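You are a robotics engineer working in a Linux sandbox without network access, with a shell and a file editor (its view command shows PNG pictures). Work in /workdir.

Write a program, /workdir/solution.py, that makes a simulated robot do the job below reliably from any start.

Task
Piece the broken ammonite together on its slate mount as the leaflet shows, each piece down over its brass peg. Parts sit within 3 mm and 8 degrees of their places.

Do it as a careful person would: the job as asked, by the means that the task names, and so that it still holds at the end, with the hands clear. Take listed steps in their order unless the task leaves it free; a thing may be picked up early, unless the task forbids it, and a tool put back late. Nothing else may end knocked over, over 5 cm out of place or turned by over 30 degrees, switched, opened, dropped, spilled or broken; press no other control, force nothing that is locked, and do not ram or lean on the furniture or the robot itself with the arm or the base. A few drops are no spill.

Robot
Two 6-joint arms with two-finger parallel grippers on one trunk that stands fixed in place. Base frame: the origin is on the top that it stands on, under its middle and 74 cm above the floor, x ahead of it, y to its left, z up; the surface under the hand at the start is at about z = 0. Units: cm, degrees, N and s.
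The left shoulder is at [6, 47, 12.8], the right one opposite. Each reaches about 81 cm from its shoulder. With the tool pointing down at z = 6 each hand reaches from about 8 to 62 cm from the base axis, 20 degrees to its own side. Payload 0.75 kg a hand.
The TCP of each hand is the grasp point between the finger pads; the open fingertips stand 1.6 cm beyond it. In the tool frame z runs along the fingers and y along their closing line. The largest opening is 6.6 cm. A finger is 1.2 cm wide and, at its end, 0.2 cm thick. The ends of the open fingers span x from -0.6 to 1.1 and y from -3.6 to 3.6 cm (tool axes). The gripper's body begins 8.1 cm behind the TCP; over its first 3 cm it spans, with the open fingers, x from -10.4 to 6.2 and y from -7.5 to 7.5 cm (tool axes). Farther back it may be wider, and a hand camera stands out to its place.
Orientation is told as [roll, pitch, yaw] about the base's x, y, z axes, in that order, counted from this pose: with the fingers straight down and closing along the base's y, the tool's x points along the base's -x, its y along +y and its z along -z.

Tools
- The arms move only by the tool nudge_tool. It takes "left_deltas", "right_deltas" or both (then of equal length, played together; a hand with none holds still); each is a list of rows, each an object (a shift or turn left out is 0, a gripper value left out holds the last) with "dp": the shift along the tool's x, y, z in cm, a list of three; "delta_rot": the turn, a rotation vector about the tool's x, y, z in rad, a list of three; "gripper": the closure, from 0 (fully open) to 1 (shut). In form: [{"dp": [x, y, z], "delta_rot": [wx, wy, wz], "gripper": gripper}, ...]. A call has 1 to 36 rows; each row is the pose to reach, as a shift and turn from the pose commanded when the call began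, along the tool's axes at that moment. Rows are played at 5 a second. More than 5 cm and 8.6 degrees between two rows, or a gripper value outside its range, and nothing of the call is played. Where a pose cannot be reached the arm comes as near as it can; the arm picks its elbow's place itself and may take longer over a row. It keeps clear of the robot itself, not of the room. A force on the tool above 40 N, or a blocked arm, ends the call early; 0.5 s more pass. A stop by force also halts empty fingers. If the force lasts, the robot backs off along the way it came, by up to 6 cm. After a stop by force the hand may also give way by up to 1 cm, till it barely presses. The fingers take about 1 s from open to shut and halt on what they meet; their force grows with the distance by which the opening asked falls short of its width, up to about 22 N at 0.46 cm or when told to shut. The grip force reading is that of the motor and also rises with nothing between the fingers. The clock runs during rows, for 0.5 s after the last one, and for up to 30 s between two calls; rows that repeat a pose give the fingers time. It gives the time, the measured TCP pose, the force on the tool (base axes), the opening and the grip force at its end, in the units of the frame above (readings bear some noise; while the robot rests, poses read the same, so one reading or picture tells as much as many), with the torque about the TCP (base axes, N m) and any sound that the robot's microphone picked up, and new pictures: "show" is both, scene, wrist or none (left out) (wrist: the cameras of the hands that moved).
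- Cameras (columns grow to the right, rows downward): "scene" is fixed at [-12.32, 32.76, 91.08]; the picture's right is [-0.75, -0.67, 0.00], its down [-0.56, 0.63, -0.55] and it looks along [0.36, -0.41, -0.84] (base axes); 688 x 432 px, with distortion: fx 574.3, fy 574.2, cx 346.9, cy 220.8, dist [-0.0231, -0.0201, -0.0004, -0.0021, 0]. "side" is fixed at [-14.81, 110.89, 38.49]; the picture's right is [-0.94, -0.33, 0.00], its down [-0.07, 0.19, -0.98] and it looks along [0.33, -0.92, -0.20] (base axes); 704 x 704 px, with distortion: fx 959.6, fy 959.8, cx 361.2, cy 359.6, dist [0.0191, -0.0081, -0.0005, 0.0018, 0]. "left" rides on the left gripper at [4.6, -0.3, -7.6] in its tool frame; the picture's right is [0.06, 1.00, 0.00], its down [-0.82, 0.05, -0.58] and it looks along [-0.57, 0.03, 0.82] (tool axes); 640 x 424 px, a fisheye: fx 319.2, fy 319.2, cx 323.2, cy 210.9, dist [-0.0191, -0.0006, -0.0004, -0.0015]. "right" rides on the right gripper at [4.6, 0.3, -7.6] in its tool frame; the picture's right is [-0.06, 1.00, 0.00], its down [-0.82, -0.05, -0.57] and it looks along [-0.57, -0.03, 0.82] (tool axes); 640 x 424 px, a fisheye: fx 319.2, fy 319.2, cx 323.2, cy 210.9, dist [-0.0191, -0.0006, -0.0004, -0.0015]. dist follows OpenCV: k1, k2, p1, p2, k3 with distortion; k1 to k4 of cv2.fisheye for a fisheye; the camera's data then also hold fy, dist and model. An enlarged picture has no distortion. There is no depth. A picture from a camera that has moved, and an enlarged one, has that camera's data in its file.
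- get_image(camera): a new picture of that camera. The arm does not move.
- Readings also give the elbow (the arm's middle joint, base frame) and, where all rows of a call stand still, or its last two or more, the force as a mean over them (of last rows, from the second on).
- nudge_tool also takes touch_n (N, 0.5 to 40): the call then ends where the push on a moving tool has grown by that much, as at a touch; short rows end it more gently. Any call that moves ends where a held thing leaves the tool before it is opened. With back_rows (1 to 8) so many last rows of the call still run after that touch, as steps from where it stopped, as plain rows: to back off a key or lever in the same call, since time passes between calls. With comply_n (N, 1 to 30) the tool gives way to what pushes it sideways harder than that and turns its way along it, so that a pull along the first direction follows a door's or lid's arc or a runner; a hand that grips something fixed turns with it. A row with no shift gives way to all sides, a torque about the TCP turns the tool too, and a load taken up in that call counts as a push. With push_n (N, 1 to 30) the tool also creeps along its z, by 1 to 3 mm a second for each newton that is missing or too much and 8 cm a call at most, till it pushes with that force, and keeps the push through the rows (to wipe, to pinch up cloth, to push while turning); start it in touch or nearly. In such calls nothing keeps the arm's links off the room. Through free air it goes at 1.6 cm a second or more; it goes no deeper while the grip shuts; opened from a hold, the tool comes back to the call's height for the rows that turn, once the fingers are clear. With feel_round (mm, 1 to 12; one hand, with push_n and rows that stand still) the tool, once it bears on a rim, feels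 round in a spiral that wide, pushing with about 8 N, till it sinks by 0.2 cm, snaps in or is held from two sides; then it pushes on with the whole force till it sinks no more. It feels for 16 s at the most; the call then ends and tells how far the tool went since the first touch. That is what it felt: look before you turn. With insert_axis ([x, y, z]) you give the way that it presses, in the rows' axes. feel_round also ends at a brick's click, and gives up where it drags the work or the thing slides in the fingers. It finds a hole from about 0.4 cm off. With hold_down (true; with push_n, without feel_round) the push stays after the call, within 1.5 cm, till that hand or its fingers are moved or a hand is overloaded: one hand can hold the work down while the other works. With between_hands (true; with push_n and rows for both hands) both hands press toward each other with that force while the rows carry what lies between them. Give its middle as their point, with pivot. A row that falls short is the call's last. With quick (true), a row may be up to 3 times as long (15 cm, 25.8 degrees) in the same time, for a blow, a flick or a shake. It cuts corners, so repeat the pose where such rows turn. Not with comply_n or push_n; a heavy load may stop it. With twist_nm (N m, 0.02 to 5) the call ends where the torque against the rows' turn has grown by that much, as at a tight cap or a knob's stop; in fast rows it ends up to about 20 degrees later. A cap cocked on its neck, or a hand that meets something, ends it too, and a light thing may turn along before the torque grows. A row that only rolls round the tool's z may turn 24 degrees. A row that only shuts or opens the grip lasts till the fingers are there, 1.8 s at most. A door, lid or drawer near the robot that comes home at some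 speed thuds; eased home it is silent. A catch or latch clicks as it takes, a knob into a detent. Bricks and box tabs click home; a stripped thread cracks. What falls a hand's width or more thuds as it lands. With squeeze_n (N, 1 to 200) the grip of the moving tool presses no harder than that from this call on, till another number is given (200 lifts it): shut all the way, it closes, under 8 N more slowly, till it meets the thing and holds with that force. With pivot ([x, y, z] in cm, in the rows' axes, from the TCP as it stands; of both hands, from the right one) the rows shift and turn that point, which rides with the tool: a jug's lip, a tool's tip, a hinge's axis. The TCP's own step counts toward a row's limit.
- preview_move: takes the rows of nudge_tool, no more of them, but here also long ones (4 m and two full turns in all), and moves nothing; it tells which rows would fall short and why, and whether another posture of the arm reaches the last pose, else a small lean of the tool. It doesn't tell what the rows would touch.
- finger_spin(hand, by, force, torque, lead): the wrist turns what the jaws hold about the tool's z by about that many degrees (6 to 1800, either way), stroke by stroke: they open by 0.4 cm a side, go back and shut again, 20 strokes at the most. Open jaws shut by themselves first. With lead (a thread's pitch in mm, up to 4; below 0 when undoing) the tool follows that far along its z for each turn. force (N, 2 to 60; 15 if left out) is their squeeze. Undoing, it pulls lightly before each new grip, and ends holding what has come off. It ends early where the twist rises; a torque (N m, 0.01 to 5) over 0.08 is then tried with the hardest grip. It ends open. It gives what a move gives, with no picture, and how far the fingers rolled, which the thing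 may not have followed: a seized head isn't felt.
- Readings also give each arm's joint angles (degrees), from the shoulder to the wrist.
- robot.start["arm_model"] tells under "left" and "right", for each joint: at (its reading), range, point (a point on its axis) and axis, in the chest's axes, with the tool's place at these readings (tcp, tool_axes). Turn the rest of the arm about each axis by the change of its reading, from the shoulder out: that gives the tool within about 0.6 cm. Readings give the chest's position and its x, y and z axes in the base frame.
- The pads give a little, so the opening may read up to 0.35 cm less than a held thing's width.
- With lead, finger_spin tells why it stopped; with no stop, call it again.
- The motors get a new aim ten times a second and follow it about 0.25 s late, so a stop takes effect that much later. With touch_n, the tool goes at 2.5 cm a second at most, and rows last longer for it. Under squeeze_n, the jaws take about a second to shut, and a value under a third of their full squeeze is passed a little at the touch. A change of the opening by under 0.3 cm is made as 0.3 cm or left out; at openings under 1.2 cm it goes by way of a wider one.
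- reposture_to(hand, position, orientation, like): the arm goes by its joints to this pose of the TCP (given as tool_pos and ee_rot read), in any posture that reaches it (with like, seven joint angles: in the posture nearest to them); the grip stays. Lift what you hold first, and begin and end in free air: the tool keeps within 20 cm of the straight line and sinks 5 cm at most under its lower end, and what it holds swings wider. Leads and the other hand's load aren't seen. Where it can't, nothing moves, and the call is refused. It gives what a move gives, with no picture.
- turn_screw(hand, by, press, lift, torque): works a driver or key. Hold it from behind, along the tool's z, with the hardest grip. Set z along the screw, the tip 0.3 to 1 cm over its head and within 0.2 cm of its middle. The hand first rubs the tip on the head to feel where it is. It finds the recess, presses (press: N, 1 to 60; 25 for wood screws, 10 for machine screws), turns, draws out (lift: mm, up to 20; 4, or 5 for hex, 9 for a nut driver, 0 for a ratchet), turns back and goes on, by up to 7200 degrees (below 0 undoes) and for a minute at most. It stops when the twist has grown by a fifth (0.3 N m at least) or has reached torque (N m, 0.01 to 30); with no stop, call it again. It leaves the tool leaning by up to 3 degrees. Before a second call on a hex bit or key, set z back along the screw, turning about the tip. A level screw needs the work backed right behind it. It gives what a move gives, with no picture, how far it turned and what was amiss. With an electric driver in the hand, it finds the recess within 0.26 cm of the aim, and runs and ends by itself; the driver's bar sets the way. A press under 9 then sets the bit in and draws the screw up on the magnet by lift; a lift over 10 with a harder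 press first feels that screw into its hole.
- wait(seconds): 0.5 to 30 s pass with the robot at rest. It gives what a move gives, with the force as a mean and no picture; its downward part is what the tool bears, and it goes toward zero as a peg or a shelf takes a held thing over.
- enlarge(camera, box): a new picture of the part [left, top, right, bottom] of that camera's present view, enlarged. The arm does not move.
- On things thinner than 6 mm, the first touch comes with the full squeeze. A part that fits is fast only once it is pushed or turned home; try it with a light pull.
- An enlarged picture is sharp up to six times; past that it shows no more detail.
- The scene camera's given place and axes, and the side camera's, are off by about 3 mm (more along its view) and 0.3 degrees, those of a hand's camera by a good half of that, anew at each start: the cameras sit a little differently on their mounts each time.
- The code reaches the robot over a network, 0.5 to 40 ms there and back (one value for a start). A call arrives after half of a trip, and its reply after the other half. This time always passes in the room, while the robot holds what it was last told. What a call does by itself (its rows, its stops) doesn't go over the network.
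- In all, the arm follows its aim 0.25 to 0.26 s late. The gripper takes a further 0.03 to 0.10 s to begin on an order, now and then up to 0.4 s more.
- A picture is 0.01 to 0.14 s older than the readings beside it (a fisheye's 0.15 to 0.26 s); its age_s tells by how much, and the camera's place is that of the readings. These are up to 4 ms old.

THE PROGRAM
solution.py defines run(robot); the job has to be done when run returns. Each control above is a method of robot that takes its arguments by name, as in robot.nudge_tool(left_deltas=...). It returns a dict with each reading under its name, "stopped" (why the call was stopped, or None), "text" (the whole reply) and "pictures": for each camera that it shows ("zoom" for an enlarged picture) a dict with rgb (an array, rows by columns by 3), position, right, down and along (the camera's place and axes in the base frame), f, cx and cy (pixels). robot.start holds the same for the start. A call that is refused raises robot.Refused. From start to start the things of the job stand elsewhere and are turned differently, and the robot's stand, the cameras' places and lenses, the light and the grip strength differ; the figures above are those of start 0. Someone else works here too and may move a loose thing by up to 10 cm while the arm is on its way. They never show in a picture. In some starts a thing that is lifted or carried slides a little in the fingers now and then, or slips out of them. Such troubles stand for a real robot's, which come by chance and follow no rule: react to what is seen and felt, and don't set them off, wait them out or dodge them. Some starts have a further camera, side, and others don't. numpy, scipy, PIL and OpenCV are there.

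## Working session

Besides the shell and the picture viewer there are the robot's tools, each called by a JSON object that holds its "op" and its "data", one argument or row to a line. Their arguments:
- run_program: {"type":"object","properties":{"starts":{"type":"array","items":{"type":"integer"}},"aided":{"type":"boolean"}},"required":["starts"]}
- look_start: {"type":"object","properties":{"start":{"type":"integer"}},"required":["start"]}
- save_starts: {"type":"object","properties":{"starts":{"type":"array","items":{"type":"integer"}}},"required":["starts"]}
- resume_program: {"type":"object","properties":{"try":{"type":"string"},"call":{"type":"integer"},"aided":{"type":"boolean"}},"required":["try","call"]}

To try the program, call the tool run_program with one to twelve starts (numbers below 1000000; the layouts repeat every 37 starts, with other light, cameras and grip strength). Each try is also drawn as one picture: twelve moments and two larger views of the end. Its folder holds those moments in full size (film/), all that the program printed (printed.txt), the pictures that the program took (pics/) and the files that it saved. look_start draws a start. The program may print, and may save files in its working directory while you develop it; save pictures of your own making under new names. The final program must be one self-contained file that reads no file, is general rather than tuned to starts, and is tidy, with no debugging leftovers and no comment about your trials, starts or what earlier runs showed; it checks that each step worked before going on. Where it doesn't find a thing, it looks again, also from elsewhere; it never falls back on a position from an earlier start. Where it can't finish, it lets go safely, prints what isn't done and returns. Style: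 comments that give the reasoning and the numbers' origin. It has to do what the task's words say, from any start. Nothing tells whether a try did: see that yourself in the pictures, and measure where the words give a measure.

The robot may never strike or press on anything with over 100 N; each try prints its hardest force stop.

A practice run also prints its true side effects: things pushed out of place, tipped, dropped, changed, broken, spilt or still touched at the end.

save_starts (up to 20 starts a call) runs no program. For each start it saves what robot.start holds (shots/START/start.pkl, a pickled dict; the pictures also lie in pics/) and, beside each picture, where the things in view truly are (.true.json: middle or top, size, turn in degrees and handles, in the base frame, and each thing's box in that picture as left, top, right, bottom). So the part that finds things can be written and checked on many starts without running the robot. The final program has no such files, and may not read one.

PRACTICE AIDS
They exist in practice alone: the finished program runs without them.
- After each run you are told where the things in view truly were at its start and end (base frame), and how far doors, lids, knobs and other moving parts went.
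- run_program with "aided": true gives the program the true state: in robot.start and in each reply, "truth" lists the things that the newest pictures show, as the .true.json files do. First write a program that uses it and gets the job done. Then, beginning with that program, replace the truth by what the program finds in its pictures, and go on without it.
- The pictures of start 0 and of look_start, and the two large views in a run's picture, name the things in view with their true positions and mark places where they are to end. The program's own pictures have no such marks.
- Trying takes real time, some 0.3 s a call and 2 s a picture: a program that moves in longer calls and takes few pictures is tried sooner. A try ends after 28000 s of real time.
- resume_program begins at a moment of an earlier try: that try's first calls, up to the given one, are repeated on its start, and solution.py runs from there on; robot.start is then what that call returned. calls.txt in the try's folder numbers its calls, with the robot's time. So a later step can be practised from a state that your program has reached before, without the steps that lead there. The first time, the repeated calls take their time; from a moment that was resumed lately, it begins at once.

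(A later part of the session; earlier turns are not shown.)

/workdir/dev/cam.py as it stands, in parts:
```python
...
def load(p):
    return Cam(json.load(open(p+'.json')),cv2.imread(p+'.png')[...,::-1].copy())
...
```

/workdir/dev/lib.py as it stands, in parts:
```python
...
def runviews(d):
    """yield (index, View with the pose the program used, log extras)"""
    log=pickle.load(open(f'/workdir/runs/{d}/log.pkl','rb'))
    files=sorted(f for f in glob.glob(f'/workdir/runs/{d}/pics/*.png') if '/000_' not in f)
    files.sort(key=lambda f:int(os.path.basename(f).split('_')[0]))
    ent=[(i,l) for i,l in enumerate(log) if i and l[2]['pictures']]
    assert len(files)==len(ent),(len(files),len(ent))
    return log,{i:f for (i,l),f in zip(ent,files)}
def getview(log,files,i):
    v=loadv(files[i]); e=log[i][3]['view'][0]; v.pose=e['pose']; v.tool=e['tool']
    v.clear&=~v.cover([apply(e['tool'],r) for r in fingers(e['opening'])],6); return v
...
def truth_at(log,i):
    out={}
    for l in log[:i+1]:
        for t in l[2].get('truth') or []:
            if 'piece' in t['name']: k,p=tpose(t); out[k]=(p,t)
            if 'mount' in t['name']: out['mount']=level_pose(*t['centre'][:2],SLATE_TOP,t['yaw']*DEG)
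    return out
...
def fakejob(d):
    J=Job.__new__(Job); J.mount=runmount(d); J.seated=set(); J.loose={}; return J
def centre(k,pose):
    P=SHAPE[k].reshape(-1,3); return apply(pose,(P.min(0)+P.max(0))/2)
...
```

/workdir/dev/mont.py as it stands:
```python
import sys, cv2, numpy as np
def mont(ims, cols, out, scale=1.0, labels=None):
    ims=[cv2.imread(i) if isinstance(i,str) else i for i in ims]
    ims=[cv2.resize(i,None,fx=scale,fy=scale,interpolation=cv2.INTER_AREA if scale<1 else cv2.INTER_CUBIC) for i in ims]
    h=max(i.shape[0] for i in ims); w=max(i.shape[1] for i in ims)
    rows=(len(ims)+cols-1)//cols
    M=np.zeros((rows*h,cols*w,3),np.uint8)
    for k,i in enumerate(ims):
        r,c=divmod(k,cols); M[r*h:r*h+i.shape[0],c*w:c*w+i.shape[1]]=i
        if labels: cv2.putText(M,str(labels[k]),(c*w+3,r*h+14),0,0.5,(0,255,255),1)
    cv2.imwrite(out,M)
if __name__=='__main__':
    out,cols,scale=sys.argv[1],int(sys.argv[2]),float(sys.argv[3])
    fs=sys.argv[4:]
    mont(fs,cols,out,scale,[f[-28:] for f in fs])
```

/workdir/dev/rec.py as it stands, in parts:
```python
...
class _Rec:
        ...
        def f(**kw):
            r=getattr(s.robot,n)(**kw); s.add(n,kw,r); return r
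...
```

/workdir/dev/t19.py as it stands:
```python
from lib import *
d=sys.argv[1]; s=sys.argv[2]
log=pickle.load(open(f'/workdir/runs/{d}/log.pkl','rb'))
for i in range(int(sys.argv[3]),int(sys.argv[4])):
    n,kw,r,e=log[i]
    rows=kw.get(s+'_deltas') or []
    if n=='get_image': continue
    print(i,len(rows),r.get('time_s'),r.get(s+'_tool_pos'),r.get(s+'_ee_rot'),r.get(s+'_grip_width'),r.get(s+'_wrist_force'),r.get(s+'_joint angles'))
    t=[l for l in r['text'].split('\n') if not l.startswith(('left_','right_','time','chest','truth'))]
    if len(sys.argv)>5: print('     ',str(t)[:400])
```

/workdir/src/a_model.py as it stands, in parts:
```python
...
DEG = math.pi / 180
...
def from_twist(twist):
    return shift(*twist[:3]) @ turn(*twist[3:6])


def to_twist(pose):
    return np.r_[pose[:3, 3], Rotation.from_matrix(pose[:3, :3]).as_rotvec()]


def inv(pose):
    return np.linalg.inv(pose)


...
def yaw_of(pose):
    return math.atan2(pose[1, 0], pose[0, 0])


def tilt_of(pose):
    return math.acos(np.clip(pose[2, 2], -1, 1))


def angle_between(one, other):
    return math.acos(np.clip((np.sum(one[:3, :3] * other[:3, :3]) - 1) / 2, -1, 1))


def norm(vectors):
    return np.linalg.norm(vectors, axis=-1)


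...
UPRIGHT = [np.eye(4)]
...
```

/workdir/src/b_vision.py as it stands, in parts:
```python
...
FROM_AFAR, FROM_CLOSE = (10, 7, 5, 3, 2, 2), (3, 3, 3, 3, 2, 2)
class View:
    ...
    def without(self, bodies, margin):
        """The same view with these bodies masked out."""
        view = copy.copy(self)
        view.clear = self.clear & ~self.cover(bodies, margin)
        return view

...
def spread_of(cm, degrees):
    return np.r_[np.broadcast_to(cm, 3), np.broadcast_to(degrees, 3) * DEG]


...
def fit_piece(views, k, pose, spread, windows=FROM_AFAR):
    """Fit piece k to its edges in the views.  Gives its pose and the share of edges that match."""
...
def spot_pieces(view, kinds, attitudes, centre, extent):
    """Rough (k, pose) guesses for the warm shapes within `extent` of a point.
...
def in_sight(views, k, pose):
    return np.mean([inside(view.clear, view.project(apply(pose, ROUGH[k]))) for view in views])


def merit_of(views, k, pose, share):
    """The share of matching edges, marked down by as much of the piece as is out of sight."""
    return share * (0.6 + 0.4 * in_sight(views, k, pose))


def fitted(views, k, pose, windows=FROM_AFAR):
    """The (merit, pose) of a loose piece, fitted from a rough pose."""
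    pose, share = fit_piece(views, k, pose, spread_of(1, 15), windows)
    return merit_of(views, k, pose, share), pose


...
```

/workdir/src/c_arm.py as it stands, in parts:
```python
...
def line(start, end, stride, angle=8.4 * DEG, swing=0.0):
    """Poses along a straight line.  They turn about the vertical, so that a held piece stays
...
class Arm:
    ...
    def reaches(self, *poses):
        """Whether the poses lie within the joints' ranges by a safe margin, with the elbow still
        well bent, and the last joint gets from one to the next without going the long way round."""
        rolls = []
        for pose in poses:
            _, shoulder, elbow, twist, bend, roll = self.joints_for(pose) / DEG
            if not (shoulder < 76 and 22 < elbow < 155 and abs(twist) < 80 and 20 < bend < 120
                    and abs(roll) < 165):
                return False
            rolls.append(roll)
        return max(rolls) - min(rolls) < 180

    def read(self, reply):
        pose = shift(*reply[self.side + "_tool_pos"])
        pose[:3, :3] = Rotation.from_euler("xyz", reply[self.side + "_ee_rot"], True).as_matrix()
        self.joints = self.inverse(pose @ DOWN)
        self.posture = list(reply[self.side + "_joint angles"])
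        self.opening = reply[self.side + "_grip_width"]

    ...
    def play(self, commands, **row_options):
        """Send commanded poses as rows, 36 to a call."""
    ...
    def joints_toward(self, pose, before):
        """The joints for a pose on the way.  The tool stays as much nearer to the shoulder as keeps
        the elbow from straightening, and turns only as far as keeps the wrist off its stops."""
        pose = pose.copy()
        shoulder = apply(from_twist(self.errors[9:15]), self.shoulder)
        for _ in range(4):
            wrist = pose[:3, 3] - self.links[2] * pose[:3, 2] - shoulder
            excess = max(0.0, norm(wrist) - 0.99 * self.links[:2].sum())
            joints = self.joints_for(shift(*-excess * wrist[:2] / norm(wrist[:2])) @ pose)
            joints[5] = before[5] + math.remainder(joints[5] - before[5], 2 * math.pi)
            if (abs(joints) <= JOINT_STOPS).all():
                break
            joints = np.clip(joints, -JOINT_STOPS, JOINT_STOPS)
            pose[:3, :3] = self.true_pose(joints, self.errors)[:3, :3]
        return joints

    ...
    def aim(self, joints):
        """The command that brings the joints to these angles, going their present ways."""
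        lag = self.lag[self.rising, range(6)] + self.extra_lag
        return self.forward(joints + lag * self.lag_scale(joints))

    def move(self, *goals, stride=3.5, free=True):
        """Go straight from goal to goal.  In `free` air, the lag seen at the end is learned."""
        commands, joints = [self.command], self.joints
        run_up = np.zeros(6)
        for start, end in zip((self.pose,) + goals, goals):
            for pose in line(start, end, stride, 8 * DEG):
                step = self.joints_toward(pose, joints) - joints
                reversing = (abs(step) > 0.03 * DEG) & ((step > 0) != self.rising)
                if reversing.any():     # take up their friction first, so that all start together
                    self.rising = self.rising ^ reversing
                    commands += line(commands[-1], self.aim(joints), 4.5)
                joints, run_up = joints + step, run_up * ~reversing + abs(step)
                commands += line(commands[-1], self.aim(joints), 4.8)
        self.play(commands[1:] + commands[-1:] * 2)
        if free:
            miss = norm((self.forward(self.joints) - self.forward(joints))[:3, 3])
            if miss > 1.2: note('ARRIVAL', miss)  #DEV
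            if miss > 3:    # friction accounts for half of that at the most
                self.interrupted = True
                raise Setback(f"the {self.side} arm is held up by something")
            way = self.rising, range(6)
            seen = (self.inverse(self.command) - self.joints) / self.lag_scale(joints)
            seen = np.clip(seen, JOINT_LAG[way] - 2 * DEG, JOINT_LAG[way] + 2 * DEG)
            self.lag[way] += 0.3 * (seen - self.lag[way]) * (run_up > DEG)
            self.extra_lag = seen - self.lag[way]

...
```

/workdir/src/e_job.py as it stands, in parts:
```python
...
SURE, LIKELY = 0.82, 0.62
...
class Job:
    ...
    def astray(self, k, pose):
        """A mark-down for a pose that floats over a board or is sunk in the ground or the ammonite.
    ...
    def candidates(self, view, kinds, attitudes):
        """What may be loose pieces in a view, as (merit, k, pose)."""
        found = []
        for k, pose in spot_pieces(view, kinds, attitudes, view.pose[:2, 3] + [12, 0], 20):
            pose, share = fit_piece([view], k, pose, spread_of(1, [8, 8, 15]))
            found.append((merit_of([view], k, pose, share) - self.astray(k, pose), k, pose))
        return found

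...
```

View /workdir/dev/v/b.png

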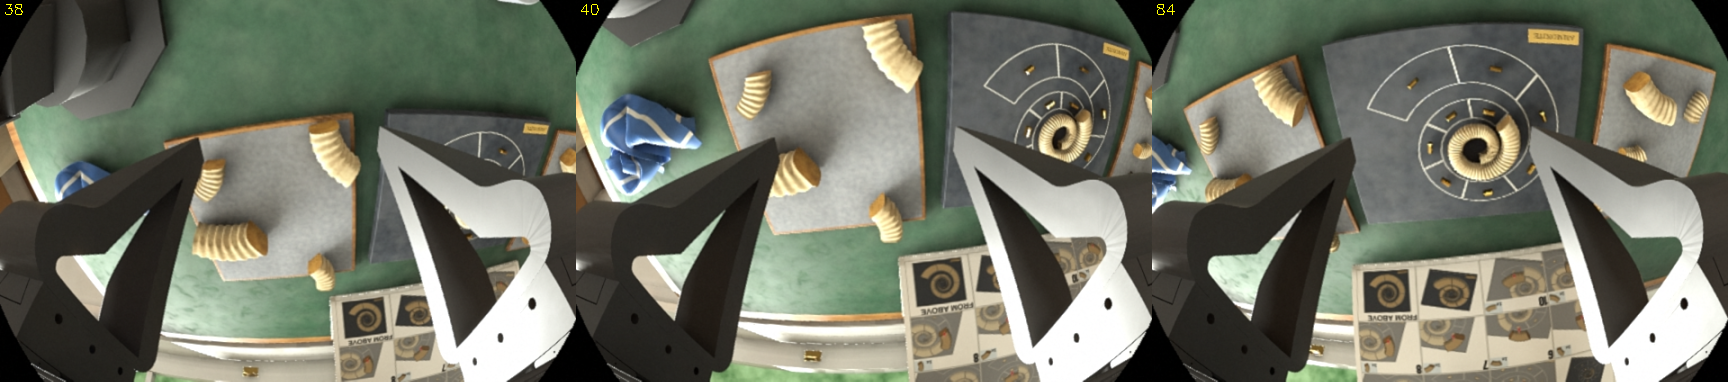

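View /workdir/dev/v/a.png

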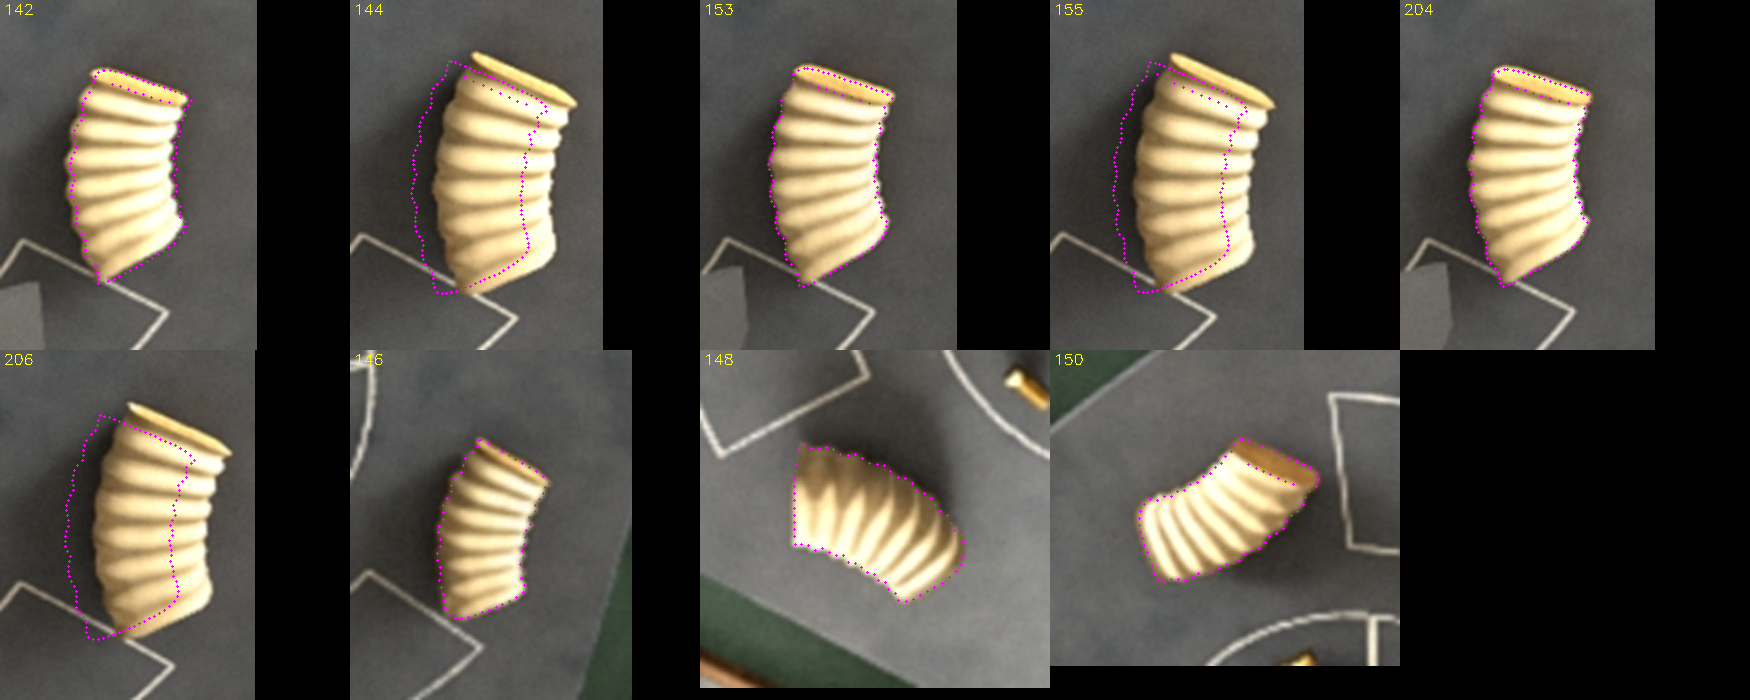

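```bash
cd /workdir/dev; python t19.py 013_start134 right 428 457 v | grep -v "\[\]" | cut -c1-260; python - <<'E'
from lib import *
d='013_start133'; log,files=runviews(d); J=fakejob(d)
for i in (38,40,84):
    v=getview(log,files,i).without(J.ammonite,2); T=truth_at(log,i); W=J.mount@inv(T['mount']); P=W@T[5][0]
    print(i,P[:3,3],yaw_of(P)/DEG, [(round(float(x[0]),2),x[1][:3,3]) for x in [fitted([v],5,P)]])
    for k,pose in spot_pieces(v,range(9),UPRIGHT,v.pose[:2,3]+[12,0],20):
        if norm(pose[:2,3]-P[:2,3])<4:
            q,sh=fit_piece([v],k,pose,spread_of(1,[8,8,15])); print('   ',k,round(yaw_of(pose)/DEG),'%.2f %.2f'%(sh,J.astray(k,q)),q[:3,3],round(tilt_of(q)/DEG)) if sh>.5 else 0
E
```

```text
429 0 1036.0 [32.47, -48.28, 24.49] [-3.3, 0.1, -0.4] 6.59 [1.0, 0.2, -0.5] [-0.3, -17.7, 0.0, 105.4, -3.3, 92.5, 0.0]
      ["left joints allow a turn about the tool's z of: [120.0, -40.0]"]
430 0 1040.8 [32.47, -48.28, 24.49] [-3.3, 0.1, -0.4] 6.59 [-0.4, 0.7, -0.2] [-0.3, -17.7, 0.0, 105.4, -3.3, 92.5, 0.0]
      ["left joints allow a turn about the tool's z of: [40.0, -310.0]"]
432 0 1042.4 [32.47, -48.28, 24.49] [-3.3, 0.1, -0.4] 6.59 [0.4, -0.7, 0.0] [-0.3, -17.7, 0.0, 105.4, -3.3, 92.5, 0.0]
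      ["left joints allow a turn about the tool's z of: [40.0, -300.0]"]
434 0 1050.7 [32.47, -48.28, 24.5] [-3.3, 0.1, -0.4] 6.59 [-0.5, 0.5, 0.2] [-0.3, -17.7, 0.0, 105.4, -3.3, 92.5, 0.0]
      ["left joints allow a turn about the tool's z of: [190.0, -160.0]"]
435 0 1052.6 [32.47, -48.28, 24.5] [-3.3, 0.1, -0.4] 6.59 [-0.2, -0.5, 0.0] [-0.3, -17.7, 0.0, 105.4, -3.3, 92.5, 0.0]
      ["left joints allow a turn about the tool's z of: [200.0, -140.0]"]
437 0 1054.6 [32.47, -48.28, 24.5] [-3.3, 0.1, -0.4] 6.59 [-0.1, -0.5, 1.0] [-0.3, -17.7, 0.0, 105.4, -3.3, 92.5, 0.0]
      ["left joints allow a turn about the tool's z of: [200.0, -140.0]"]
439 0 1056.1 [32.47, -48.28, 24.5] [-3.3, 0.1, -0.4] 6.59 [0.7, -0.2, -0.2] [-0.3, -17.7, 0.0, 105.4, -3.3, 92.5, 0.0]
      ["left joints allow a turn about the tool's z of: [200.0, -140.0]"]
440 0 1057.8 [32.47, -48.28, 24.5] [-3.3, 0.1, -0.4] 6.59 [0.1, 0.2, -0.2] [-0.3, -17.7, 0.0, 105.4, -3.3, 92.5, 0.0]
      ["left joints allow a turn about the tool's z of: [200.0, -140.0]"]
441 0 1060.6 [32.47, -48.28, 24.5] [-3.3, 0.1, -0.4] 6.59 [1.4, 0.4, -0.7] [-0.3, -17.7, 0.0, 105.4, -3.3, 92.5, 0.0]
      ["left joints allow a turn about the tool's z of: [200.0, -140.0]"]
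442 0 1062.5 [32.47, -48.28, 24.5] [-3.3, 0.1, -0.4] 6.59 [-0.7, -0.9, 0.9] [-0.3, -17.7, 0.0, 105.4, -3.3, 92.5, 0.0]
      ["left joints allow a turn about the tool's z of: [200.0, -140.0]"]
443 0 1063.8 [32.47, -48.28, 24.5] [-3.3, 0.1, -0.4] 6.59 [0.4, 0.6, 0.1] [-0.3, -17.7, 0.0, 105.4, -3.3, 92.5, 0.0]
      ["left joints allow a turn about the tool's z of: [200.0, -140.0]"]
444 0 1069.4 [32.47, -48.28, 24.5] [-3.3, 0.1, -0.4] 6.59 [-0.1, -0.4, -0.9] [-0.3, -17.7, 0.0, 105.4, -3.3, 92.5, 0.0]
      ["left joints allow a turn about the tool's z of: [280.0, -60.0]"]
446 0 1075.4 [32.47, -48.28, 24.5] [-3.3, 0.1, -0.4] 6.59 [-0.2, -0.8, 0.4] [-0.3, -17.7, 0.0, 105.4, -3.3, 92.5, 0.0]
      ["left joints allow a turn about the tool's z of: [170.0, -180.0]"]
448 0 1081.9 [32.47, -48.28, 24.5] [-3.3, 0.1, -0.4] 6.59 [-0.4, -0.6, -0.3] [-0.3, -17.7, 0.0, 105.4, -3.3, 92.5, 0.0]
      ["left joints allow a turn about the tool's z of: [50.0, -290.0]"]
450 0 1087.6 [32.47, -48.28, 24.5] [-3.3, 0.0, -0.4] 6.59 [0.2, 0.4, 0.1] [-0.3, -17.7, 0.0, 105.4, -3.3, 92.5, 0.0]
      ["left joints allow a turn about the tool's z of: [30.0, -310.0]"]
452 0 1089.4 [32.47, -48.28, 24.5] [-3.3, 0.0, -0.5] 6.59 [-1.2, 0.0, 0.3] [-0.3, -17.7, 0.0, 105.4, -3.3, 92.5, 0.0]
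      ["left joints allow a turn about the tool's z of: [40.0, -310.0]"]
454 0 1091.0 [32.47, -48.28, 24.5] [-3.3, 0.0, -0.5] 6.59 [0.8, 0.3, -0.2] [-0.3, -17.7, 0.0, 105.4, -3.3, 92.5, 0.0]
      ["left joints allow a turn about the tool's z of: [40.0, -310.0]"]
455 0 1092.5 [32.47, -48.28, 24.5] [-3.3, 0.0, -0.5] 6.59 [-0.6, 0.6, -0.3] [-0.3, -17.7, 0.0, 105.4, -3.3, 92.5, 0.0]
      ["left joints allow a turn about the tool's z of: [30.0, -310.0]"]
456 0 1094.5 [32.47, -48.28, 24.5] [-3.3, 0.0, -0.5] 6.59 [0.2, -0.8, 0.7] [-0.3, -17.7, 0.0, 105.4, -3.3, 92.5, 0.0]
      ["left joints allow a turn about the tool's z of: [30.0, -310.0]"]
38 [ 23.71 -19.73   0.84] 36.40999999999999 [(0.6, array([ 22.35, -20.38,   2.88]))]
    6 36 0.63 0.00 [ 23.71 -20.01   0.13] 9
    5 36 0.65 0.39 [ 22.27 -20.4    3.  ] 10
    7 36 0.68 0.90 [ 25.2  -19.76  -2.79] 10
    0 60 0.58 0.33 [ 25.11 -19.2    2.37] 3
    5 48 0.58 0.22 [ 24.18 -19.27   2.28] 6
    2 60 0.60 0.22 [ 24.57 -19.15   2.29] 12
    4 48 0.58 0.20 [ 23.27 -19.45   2.22] 17
    6 48 0.53 0.00 [ 25.65 -18.94   0.1 ] 11
    0 108 0.52 0.26 [ 20.24 -20.17   2.43] 11
    1 0 0.60 0.41 [ 20.82 -21.27   3.23] 19
    3 12 0.72 0.54 [ 21.5  -20.95   3.35] 10
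    0 12 0.54 0.41 [ 21.13 -21.21   2.64] 3
    0 -108 0.54 0.14 [ 20.59 -20.35   1.73] 4
    2 0 0.51 0.19 [ 21.47 -21.1    2.41] 16
40 [ 23.71 -19.73   0.84] 36.40999999999999 [(0.72, array([ 23.95, -20.02,   1.91]))]
    6 36 0.70 0.35 [ 24.11 -19.86  -0.76] 13
    5 36 0.64 0.03 [ 23.74 -20.02   2.08] 14
    7 36 0.77 1.07 [ 24.19 -19.73  -3.62] 5
    4 36 0.97 0.55 [ 23.29 -20.13   3.37] 5
    3 24 0.67 1.12 [ 22.53 -20.35   5.05] 5
    5 48 0.59 0.06 [ 24.85 -19.12   1.7 ] 5
    6 48 0.60 0.21 [ 25.34 -18.8   -0.78] 5
    4 48 0.58 0.55 [ 24.44 -19.41   3.41] 7
84 [ 23.71 -19.73   0.84] 36.40999999999999 [(0.82, array([ 23.59, -19.19,   2.3 ]))]
    6 36 0.81 0.17 [ 23.98 -20.89  -0.47] 10
    5 36 0.73 0.17 [ 23.52 -19.12   2.36] 13
    7 36 0.72 0.90 [ 24.14 -22.26  -2.14] 21
    6 -144 0.60 0.24 [ 24.4  -19.33  -0.42] 14
    4 24 0.65 0.30 [ 22.79 -19.16   2.35] 5
    0 -36 0.59 0.00 [ 25.66 -18.2    0.6 ] 13
    0 144 0.65 0.00 [ 25.58 -18.08   1.21] 7
    1 144 0.60 0.00 [ 25.59 -18.3    0.51] 6
    2 144 0.51 0.00 [ 25.07 -18.03   1.  ] 4
    6 60 0.57 0.00 [ 25.53 -19.09   0.73] 18
    5 60 0.55 0.13 [ 24.94 -18.29   1.72] 1
    0 48 0.53 0.28 [ 24.93 -18.89   2.38] 10
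    0 12 0.54 0.00 [ 22.12 -21.16   1.37] 7
    0 -120 0.52 0.00 [ 21.85 -20.64   0.53] 8
    0 168 0.62 0.00 [ 21.9  -20.59   1.1 ] 4
    1 24 0.66 0.00 [ 22.42 -21.05   1.27] 10
    0 -48 0.52 0.30 [ 21.33 -20.09   2.41] 6
```

```bash
cd /workdir/dev; python t19.py 013_start134 left 428 457 | cut -c1-200; cat > t29.py <<'E'
from lib import *
import re
from multiprocessing import Pool
cv2.setNumThreads(1)
WIN=[FROM_AFAR,FROM_CLOSE,(5,3,3,3,2,2)]
def one(d):
    log,files=runviews(d); J=fakejob(d); out=[]
    I=[int(re.match(r'\[(\d+)\]',l)[1]) for l in open(f'../runs/{d}/notes.txt') if '] survey' in l][:8]
    for i in I:
        v=getview(log,files,i).without(J.ammonite,2); T=truth_at(log,i); W=J.mount@inv(T.pop('mount')); F=[]
        for k,pose in spot_pieces(v,range(9),UPRIGHT,v.pose[:2,3]+[12,0],20):
            for n,w in enumerate(WIN):
                q,sh=fit_piece([v],k,pose,spread_of(1,[8,8,15]),w); F.append((merit_of([v],k,q,sh)-J.astray(k,q),k,q,n))
        for k,(p,t) in T.items():
            p=W@p
            if in_sight([v],k,p)<.95 or (abs(p[:2,3]-v.pose[:2,3]-[12,0])>18).any(): continue
            c=[f for f in F if norm(centre(f[1],f[2])[:2]-centre(k,p)[:2])<2.5]
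            good=lambda f:f[1]==k and angle_between(f[2],p)<35*DEG
            out.append((d,i,k,[max([f[0] for f in c if f[3]==n and good(f)],default=0) for n in range(3)],[max([f[0] for f in c if f[3]==n and not good(f)],default=0) for n in range(3)]))
    return out
if __name__=='__main__':
    D=sorted(os.path.basename(p) for a in sys.argv[1:] for p in glob.glob(f'../runs/{a}*'))
    with Pool(2) as P: R=sum(P.map(one,D,1),[])
    G=np.array([r[3] for r in R]); B=np.array([r[4] for r in R])
    for c in ([0],[1],[2],[0,1],[0,2],[0,1,2]):
        g,b=G[:,c].max(1),B[:,c].max(1); print(c,len(g),'sure',((g>SURE)&(g>b)).sum(),'likely',((g>LIKELY)&(g>b)).sum(),'wrong wins',((b>g)&(b>LIKELY)).sum(),((b>g)&(b>SURE)).sum())
    for r in R:
        if r[3][0]<.7: print(r[:3],np.array(r[3]),np.array(r[4]))
E
timeout 570 python t29.py 013 012
```

```text
429 36 1036.0 [20.93, -2.38, 10.02] [-11.5, 16.7, -122.1] 6.59 [1.9, -4.8, -0.7] [74.8, 60.1, 0.0, 17.9, -4.9, 121.7, -47.5]
430 21 1040.8 [11.79, -11.53, 12.03] [-19.2, 22.5, 133.5] 6.59 [-1.5, -14.3, 1.1] [93.9, 57.1, 0.0, 22.6, -29.7, 98.8, -133.8]
432 5 1042.4 [15.17, -10.53, 9.97] [-20.1, 22.4, 132.9] 6.59 [0.4, -15.7, 0.9] [90.7, 50.6, 0.0, 39.2, -29.7, 88.8, -132.2]
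434 36 1050.7 [20.16, -8.57, 11.84] [11.7, -1.7, -66.8] 6.59 [6.8, -33.0, 11.2] [79.8, 64.0, 0.0, 5.0, -12.7, 111.6, 8.4]
435 7 1052.6 [20.55, -8.47, 11.3] [15.6, -4.9, -55.6] 6.59 [5.3, -35.4, 13.7] [80.8, 64.9, 0.0, 4.9, -17.4, 111.6, 19.6]
437 6 1054.6 [17.93, -11.16, 10.93] [13.1, -11.4, -54.4] 6.59 [3.2, -33.8, 11.7] [84.0, 65.5, 0.0, 4.6, -17.7, 105.8, 25.4]
439 3 1056.1 [17.92, -11.17, 10.9] [13.1, -11.4, -54.5] 5.18 [4.3, -33.1, 11.4] [84.1, 65.6, 0.0, 4.6, -17.7, 105.8, 25.4]
440 5 1057.8 [18.64, -11.44, 9.26] [13.5, -11.6, -53.2] 5.18 [4.6, -34.0, 12.7] [83.6, 67.2, 0.0, 4.7, -18.1, 104.4, 26.6]
441 11 1060.6 [19.42, -11.77, 6.86] [13.7, -11.3, -52.7] 5.18 [4.6, -35.1, 9.9] [82.9, 69.4, 0.0, 4.9, -18.0, 102.4, 27.2]
442 6 1062.5 [19.54, -10.51, 10.1] [14.4, -10.5, -52.0] 5.18 [1.1, -14.9, -0.2] [82.6, 65.9, 0.0, 5.5, -18.5, 106.2, 26.4]
443 3 1063.8 [19.59, -10.5, 10.33] [14.3, -10.7, -52.0] 6.59 [0.7, -10.8, -0.4] [82.6, 65.6, 0.0, 5.8, -18.5, 106.1, 26.3]
444 25 1069.4 [14.87, -10.11, 18.46] [-8.9, 0.2, 30.0] 6.59 [4.5, -27.6, 12.2] [82.2, 57.3, 0.0, 4.5, -3.3, 109.8, 110.8]
446 27 1075.4 [18.82, -5.72, 17.62] [1.9, 2.9, -81.7] 6.59 [6.6, -32.2, 12.5] [77.1, 57.7, 0.0, 5.1, -2.4, 120.0, -5.8]
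448 29 1081.9 [23.08, -7.29, 19.07] [10.8, 8.0, 169.8] 6.59 [3.4, -12.1, 4.2] [73.3, 36.9, 0.0, 43.1, -2.2, 86.8, -117.9]
450 16 1087.6 [12.76, -11.9, 9.28] [-14.7, 16.2, 133.4] 6.59 [-0.6, -1.4, 2.2] [90.6, 59.4, 0.0, 21.1, -21.9, 97.7, -137.2]
452 6 1089.4 [16.51, -9.86, 9.91] [-12.4, 19.2, 134.6] 6.59 [1.6, -12.5, 1.2] [87.0, 44.9, 0.0, 48.0, -22.2, 81.7, -134.2]
454 3 1091.0 [16.55, -9.81, 9.93] [-12.3, 19.5, 134.4] 5.18 [0.3, -14.8, 1.9] [86.9, 44.5, 0.0, 48.9, -22.3, 81.0, -134.1]
455 5 1092.5 [17.36, -9.78, 5.98] [-10.4, 15.7, 132.3] 5.18 [0.4, -2.5, 3.5] [84.7, 46.3, 0.0, 52.0, -18.3, 76.1, -138.1]
456 7 1094.5 [18.44, -9.99, 2.93] [-10.2, 16.2, 133.3] 5.18 [0.3, -1.4, 1.6] [83.7, 48.7, 0.0, 53.6, -18.9, 71.9, -136.6]
[0] 258 sure 249 likely 253 wrong wins 4 0
[1] 258 sure 248 likely 254 wrong wins 1 0
[2] 258 sure 251 likely 257 wrong wins 1 0
[0, 1] 258 sure 253 likely 257 wrong wins 1 0
[0, 2] 258 sure 252 likely 257 wrong wins 1 0
[0, 1, 2] 258 sure 253 likely 257 wrong wins 1 0
('013_start133', 38, 5) [0.36 0.98 0.99] [0.63 0.6  0.57]
('013_start133', 40, 5) [0.61 0.89 0.63] [0.44 0.6  0.55]
('013_start133', 46, 5) [0.33 0.33 0.34] [0.73 0.53 0.68]
('013_start134', 51, 3) [0.57 0.91 0.89] [0.69 0.57 0.62]
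('013_start134', 53, 3) [0.68 0.78 0.78] [0.65 0.65 0.57]
('013_start135', 38, 4) [0.69 0.71 0.77] [0.69 0.64 0.76]
```

```bash
cd /workdir/dev; python t19.py 013_start134 left 202 210 | cut -c1-200; python - <<'E'
from lib import *
# settle: movement between the end of a move and the end of a following grip-only call
R=[]
for d in sorted(glob.glob('../runs/01[23]*')):
    log=pickle.load(open(d+'/log.pkl','rb'))
    for i in range(3,len(log)):
        n,kw,r,e=log[i]
        if n=='nudge_tool' and log[i-1][0]=='get_image' and log[i-2][0]=='nudge_tool':
            s=list(kw)[0].split('_')[0]; rows=kw[s+'_deltas']
            if 'gripper' in rows[0] and len(rows)==3:
                R.append((norm(np.array(r[s+'_tool_pos'])-log[i-2][2][s+'_tool_pos']),d[-3:],i,r[s+'_joint angles'][3]))
R.sort(); print(len(R),np.percentile([r[0] for r in R],[50,75,90,95,99])); print(R[-12:])
E
```

```text
202 36 520.0 [33.51, -2.15, 12.05] [-3.4, 3.3, -155.1] 6.59 [0.8, -2.2, -1.3] [62.0, 58.6, 0.0, 14.8, -3.7, 109.8, -94.2]
203 9 522.3 [34.11, -2.64, 11.0] [-3.2, 1.2, 176.9] 6.59 [-1.8, 1.6, -1.9] [61.4, 58.6, 0.0, 16.7, -2.9, 106.7, -122.4]
205 5 524.0 [34.14, 1.62, 10.08] [-4.2, 0.9, 175.9] 6.59 [0.2, -1.4, -2.9] [59.4, 41.8, 0.0, 50.6, -3.2, 90.6, -124.7]
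207 3 538.8 [34.5, 1.25, 10.92] [-2.8, 2.1, 175.8] 4.29 [6.1, -10.9, 1.4] [59.3, 41.2, 0.0, 49.9, -3.3, 90.0, -124.9]
208 5 540.4 [34.86, 0.54, 6.61] [-1.7, 2.7, 175.6] 4.29 [-0.1, -1.0, 2.4] [59.3, 43.3, 0.0, 54.4, -3.2, 82.2, -124.7]
209 6 542.1 [34.47, 0.98, 3.76] [-2.5, 1.7, 175.3] 4.29 [0.9, -1.5, 3.6] [59.3, 44.1, 0.0, 58.3, -3.0, 78.6, -124.8]
205 [0.09 0.13 0.19 0.23 0.44]
[(np.float64(0.2229349680960806), '122', 214, 50.3), (np.float64(0.23043437243605874), '136', 329, 99.0), (np.float64(0.24718414188616575), '122', 241, 117.3), (np.float64(0.2745906043549196), '123', 240, 139.2), (np.float64(0.292745623366088), '123', 172, 67.9), (np.float64(0.2983286778035271), '119', 105, 130.0), (np.float64(0.30951575081084204), '136', 93, 111.9), (np.float64(0.32031234756093957), '136', 71, 52.8), (np.float64(0.37907782842049653), '132', 146, 42.3), (np.float64(0.4468780594300859), '132', 460, 59.3), (np.float64(0.931933474020544), '134', 407, 58.2), (np.float64(0.9859513172565872), '134', 207, 49.9)]
```

```bash
cd /workdir; python - <<'E'
p='src/c_arm.py'; s=open(p).read()
def rep(a,b):
    global s
    assert s.count(a)==1,(a,s.count(a))
    s=s.replace(a,b)
rep('''        for _ in range(4):
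            wrist = pose[:3, 3] - self.links[2] * pose[:3, 2] - shoulder
            excess = max(0.0, norm(wrist) - 0.99 * self.links[:2].sum())
''','''        longest = self.links[:2].sum() * math.cos((20 * DEG + self.errors[2] + self.errors[7]) / 2)
        for _ in range(4):
            wrist = pose[:3, 3] - self.links[2] * pose[:3, 2] - shoulder
            excess = max(0.0, norm(wrist[:2]) - math.sqrt(longest ** 2 - wrist[2] ** 2))
''')
rep('''The tool stays as much nearer to the shoulder as keeps
        the elbow from straightening, and turns''','''The tool stays as much nearer to the shoulder as keeps
        the elbow bent by 20 degrees, and turns''')
rep("22 < elbow","24 < elbow")
rep('''                joints, run_up = joints + step, run_up * ~reversing + abs(step)
                commands += line(commands[-1], self.aim(joints), 4.8)
        self.play(commands[1:] + commands[-1:] * 2)
''','''                parts = math.ceil(abs(step).max() / (10 * DEG) + 1e-9)  # a stretched elbow whips
                for _ in range(parts):
                    joints = joints + step / parts
                    commands += line(commands[-1], self.aim(joints), 4.8)
                run_up = run_up * ~reversing + abs(step)
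        # The soft arm swings on after a sudden stop, so the last step is eased out.
        last = to_twist(inv(commands[-2]) @ commands.pop())
        self.play(commands[1:] + [commands[-1] @ from_twist(part * last)
                                  for part in (0.55, 0.85, 1, 1, 1)])
''')
open(p,'w').write(s)
p='src/e_job.py'; s=open(p).read()
rep('''        for k, pose in spot_pieces(view, kinds, attitudes, view.pose[:2, 3] + [12, 0], 20):
            pose, share = fit_piece([view], k, pose, spread_of(1, [8, 8, 15]))
            found.append((merit_of([view], k, pose, share) - self.astray(k, pose), k, pose))
''','''        for k, guess in spot_pieces(view, kinds, attitudes, view.pose[:2, 3] + [12, 0], 20):
            for windows in (FROM_AFAR, FROM_CLOSE):     # a board's wooden rim can mislead the first
                pose, share = fit_piece([view], k, guess, spread_of(1, [8, 8, 15]), windows)
                found.append((merit_of([view], k, pose, share) - self.astray(k, pose), k, pose))
''')
open(p,'w').write(s)
E
python - <<'E'
a=[1,2,3]
print(a[-2], a.pop())
E
awk -F'[][]' '$2>283 && $2<300' runs/013_start134/notes.txt | cut -c1-140; cd dev; python show.py 013_start134 1.8 288 290 314; timeout 500 python t12.py 0 37 | grep -c . ; timeout 500 python t12.py 0 37 | grep "XXX\|([1-9][0-9])"
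```

```text
2 3
[286] at grasp [0.   0.05 0.13] 3.48
[288] in hand 2.70 [-0.04 -0.12 -0.05  0.16  0.16 -1.95] 0.43 0.83
[290] in hand 2.52 [-0.04  0.14  0.03 -3.23 -2.92 -5.  ] 0.25 0.48
[290] SETBACK piece 4 what the fingers hold does not look like it
[294] laid [-0.   -0.31  0.84 -1.5   0.05 -0.03] 0.85
37
```

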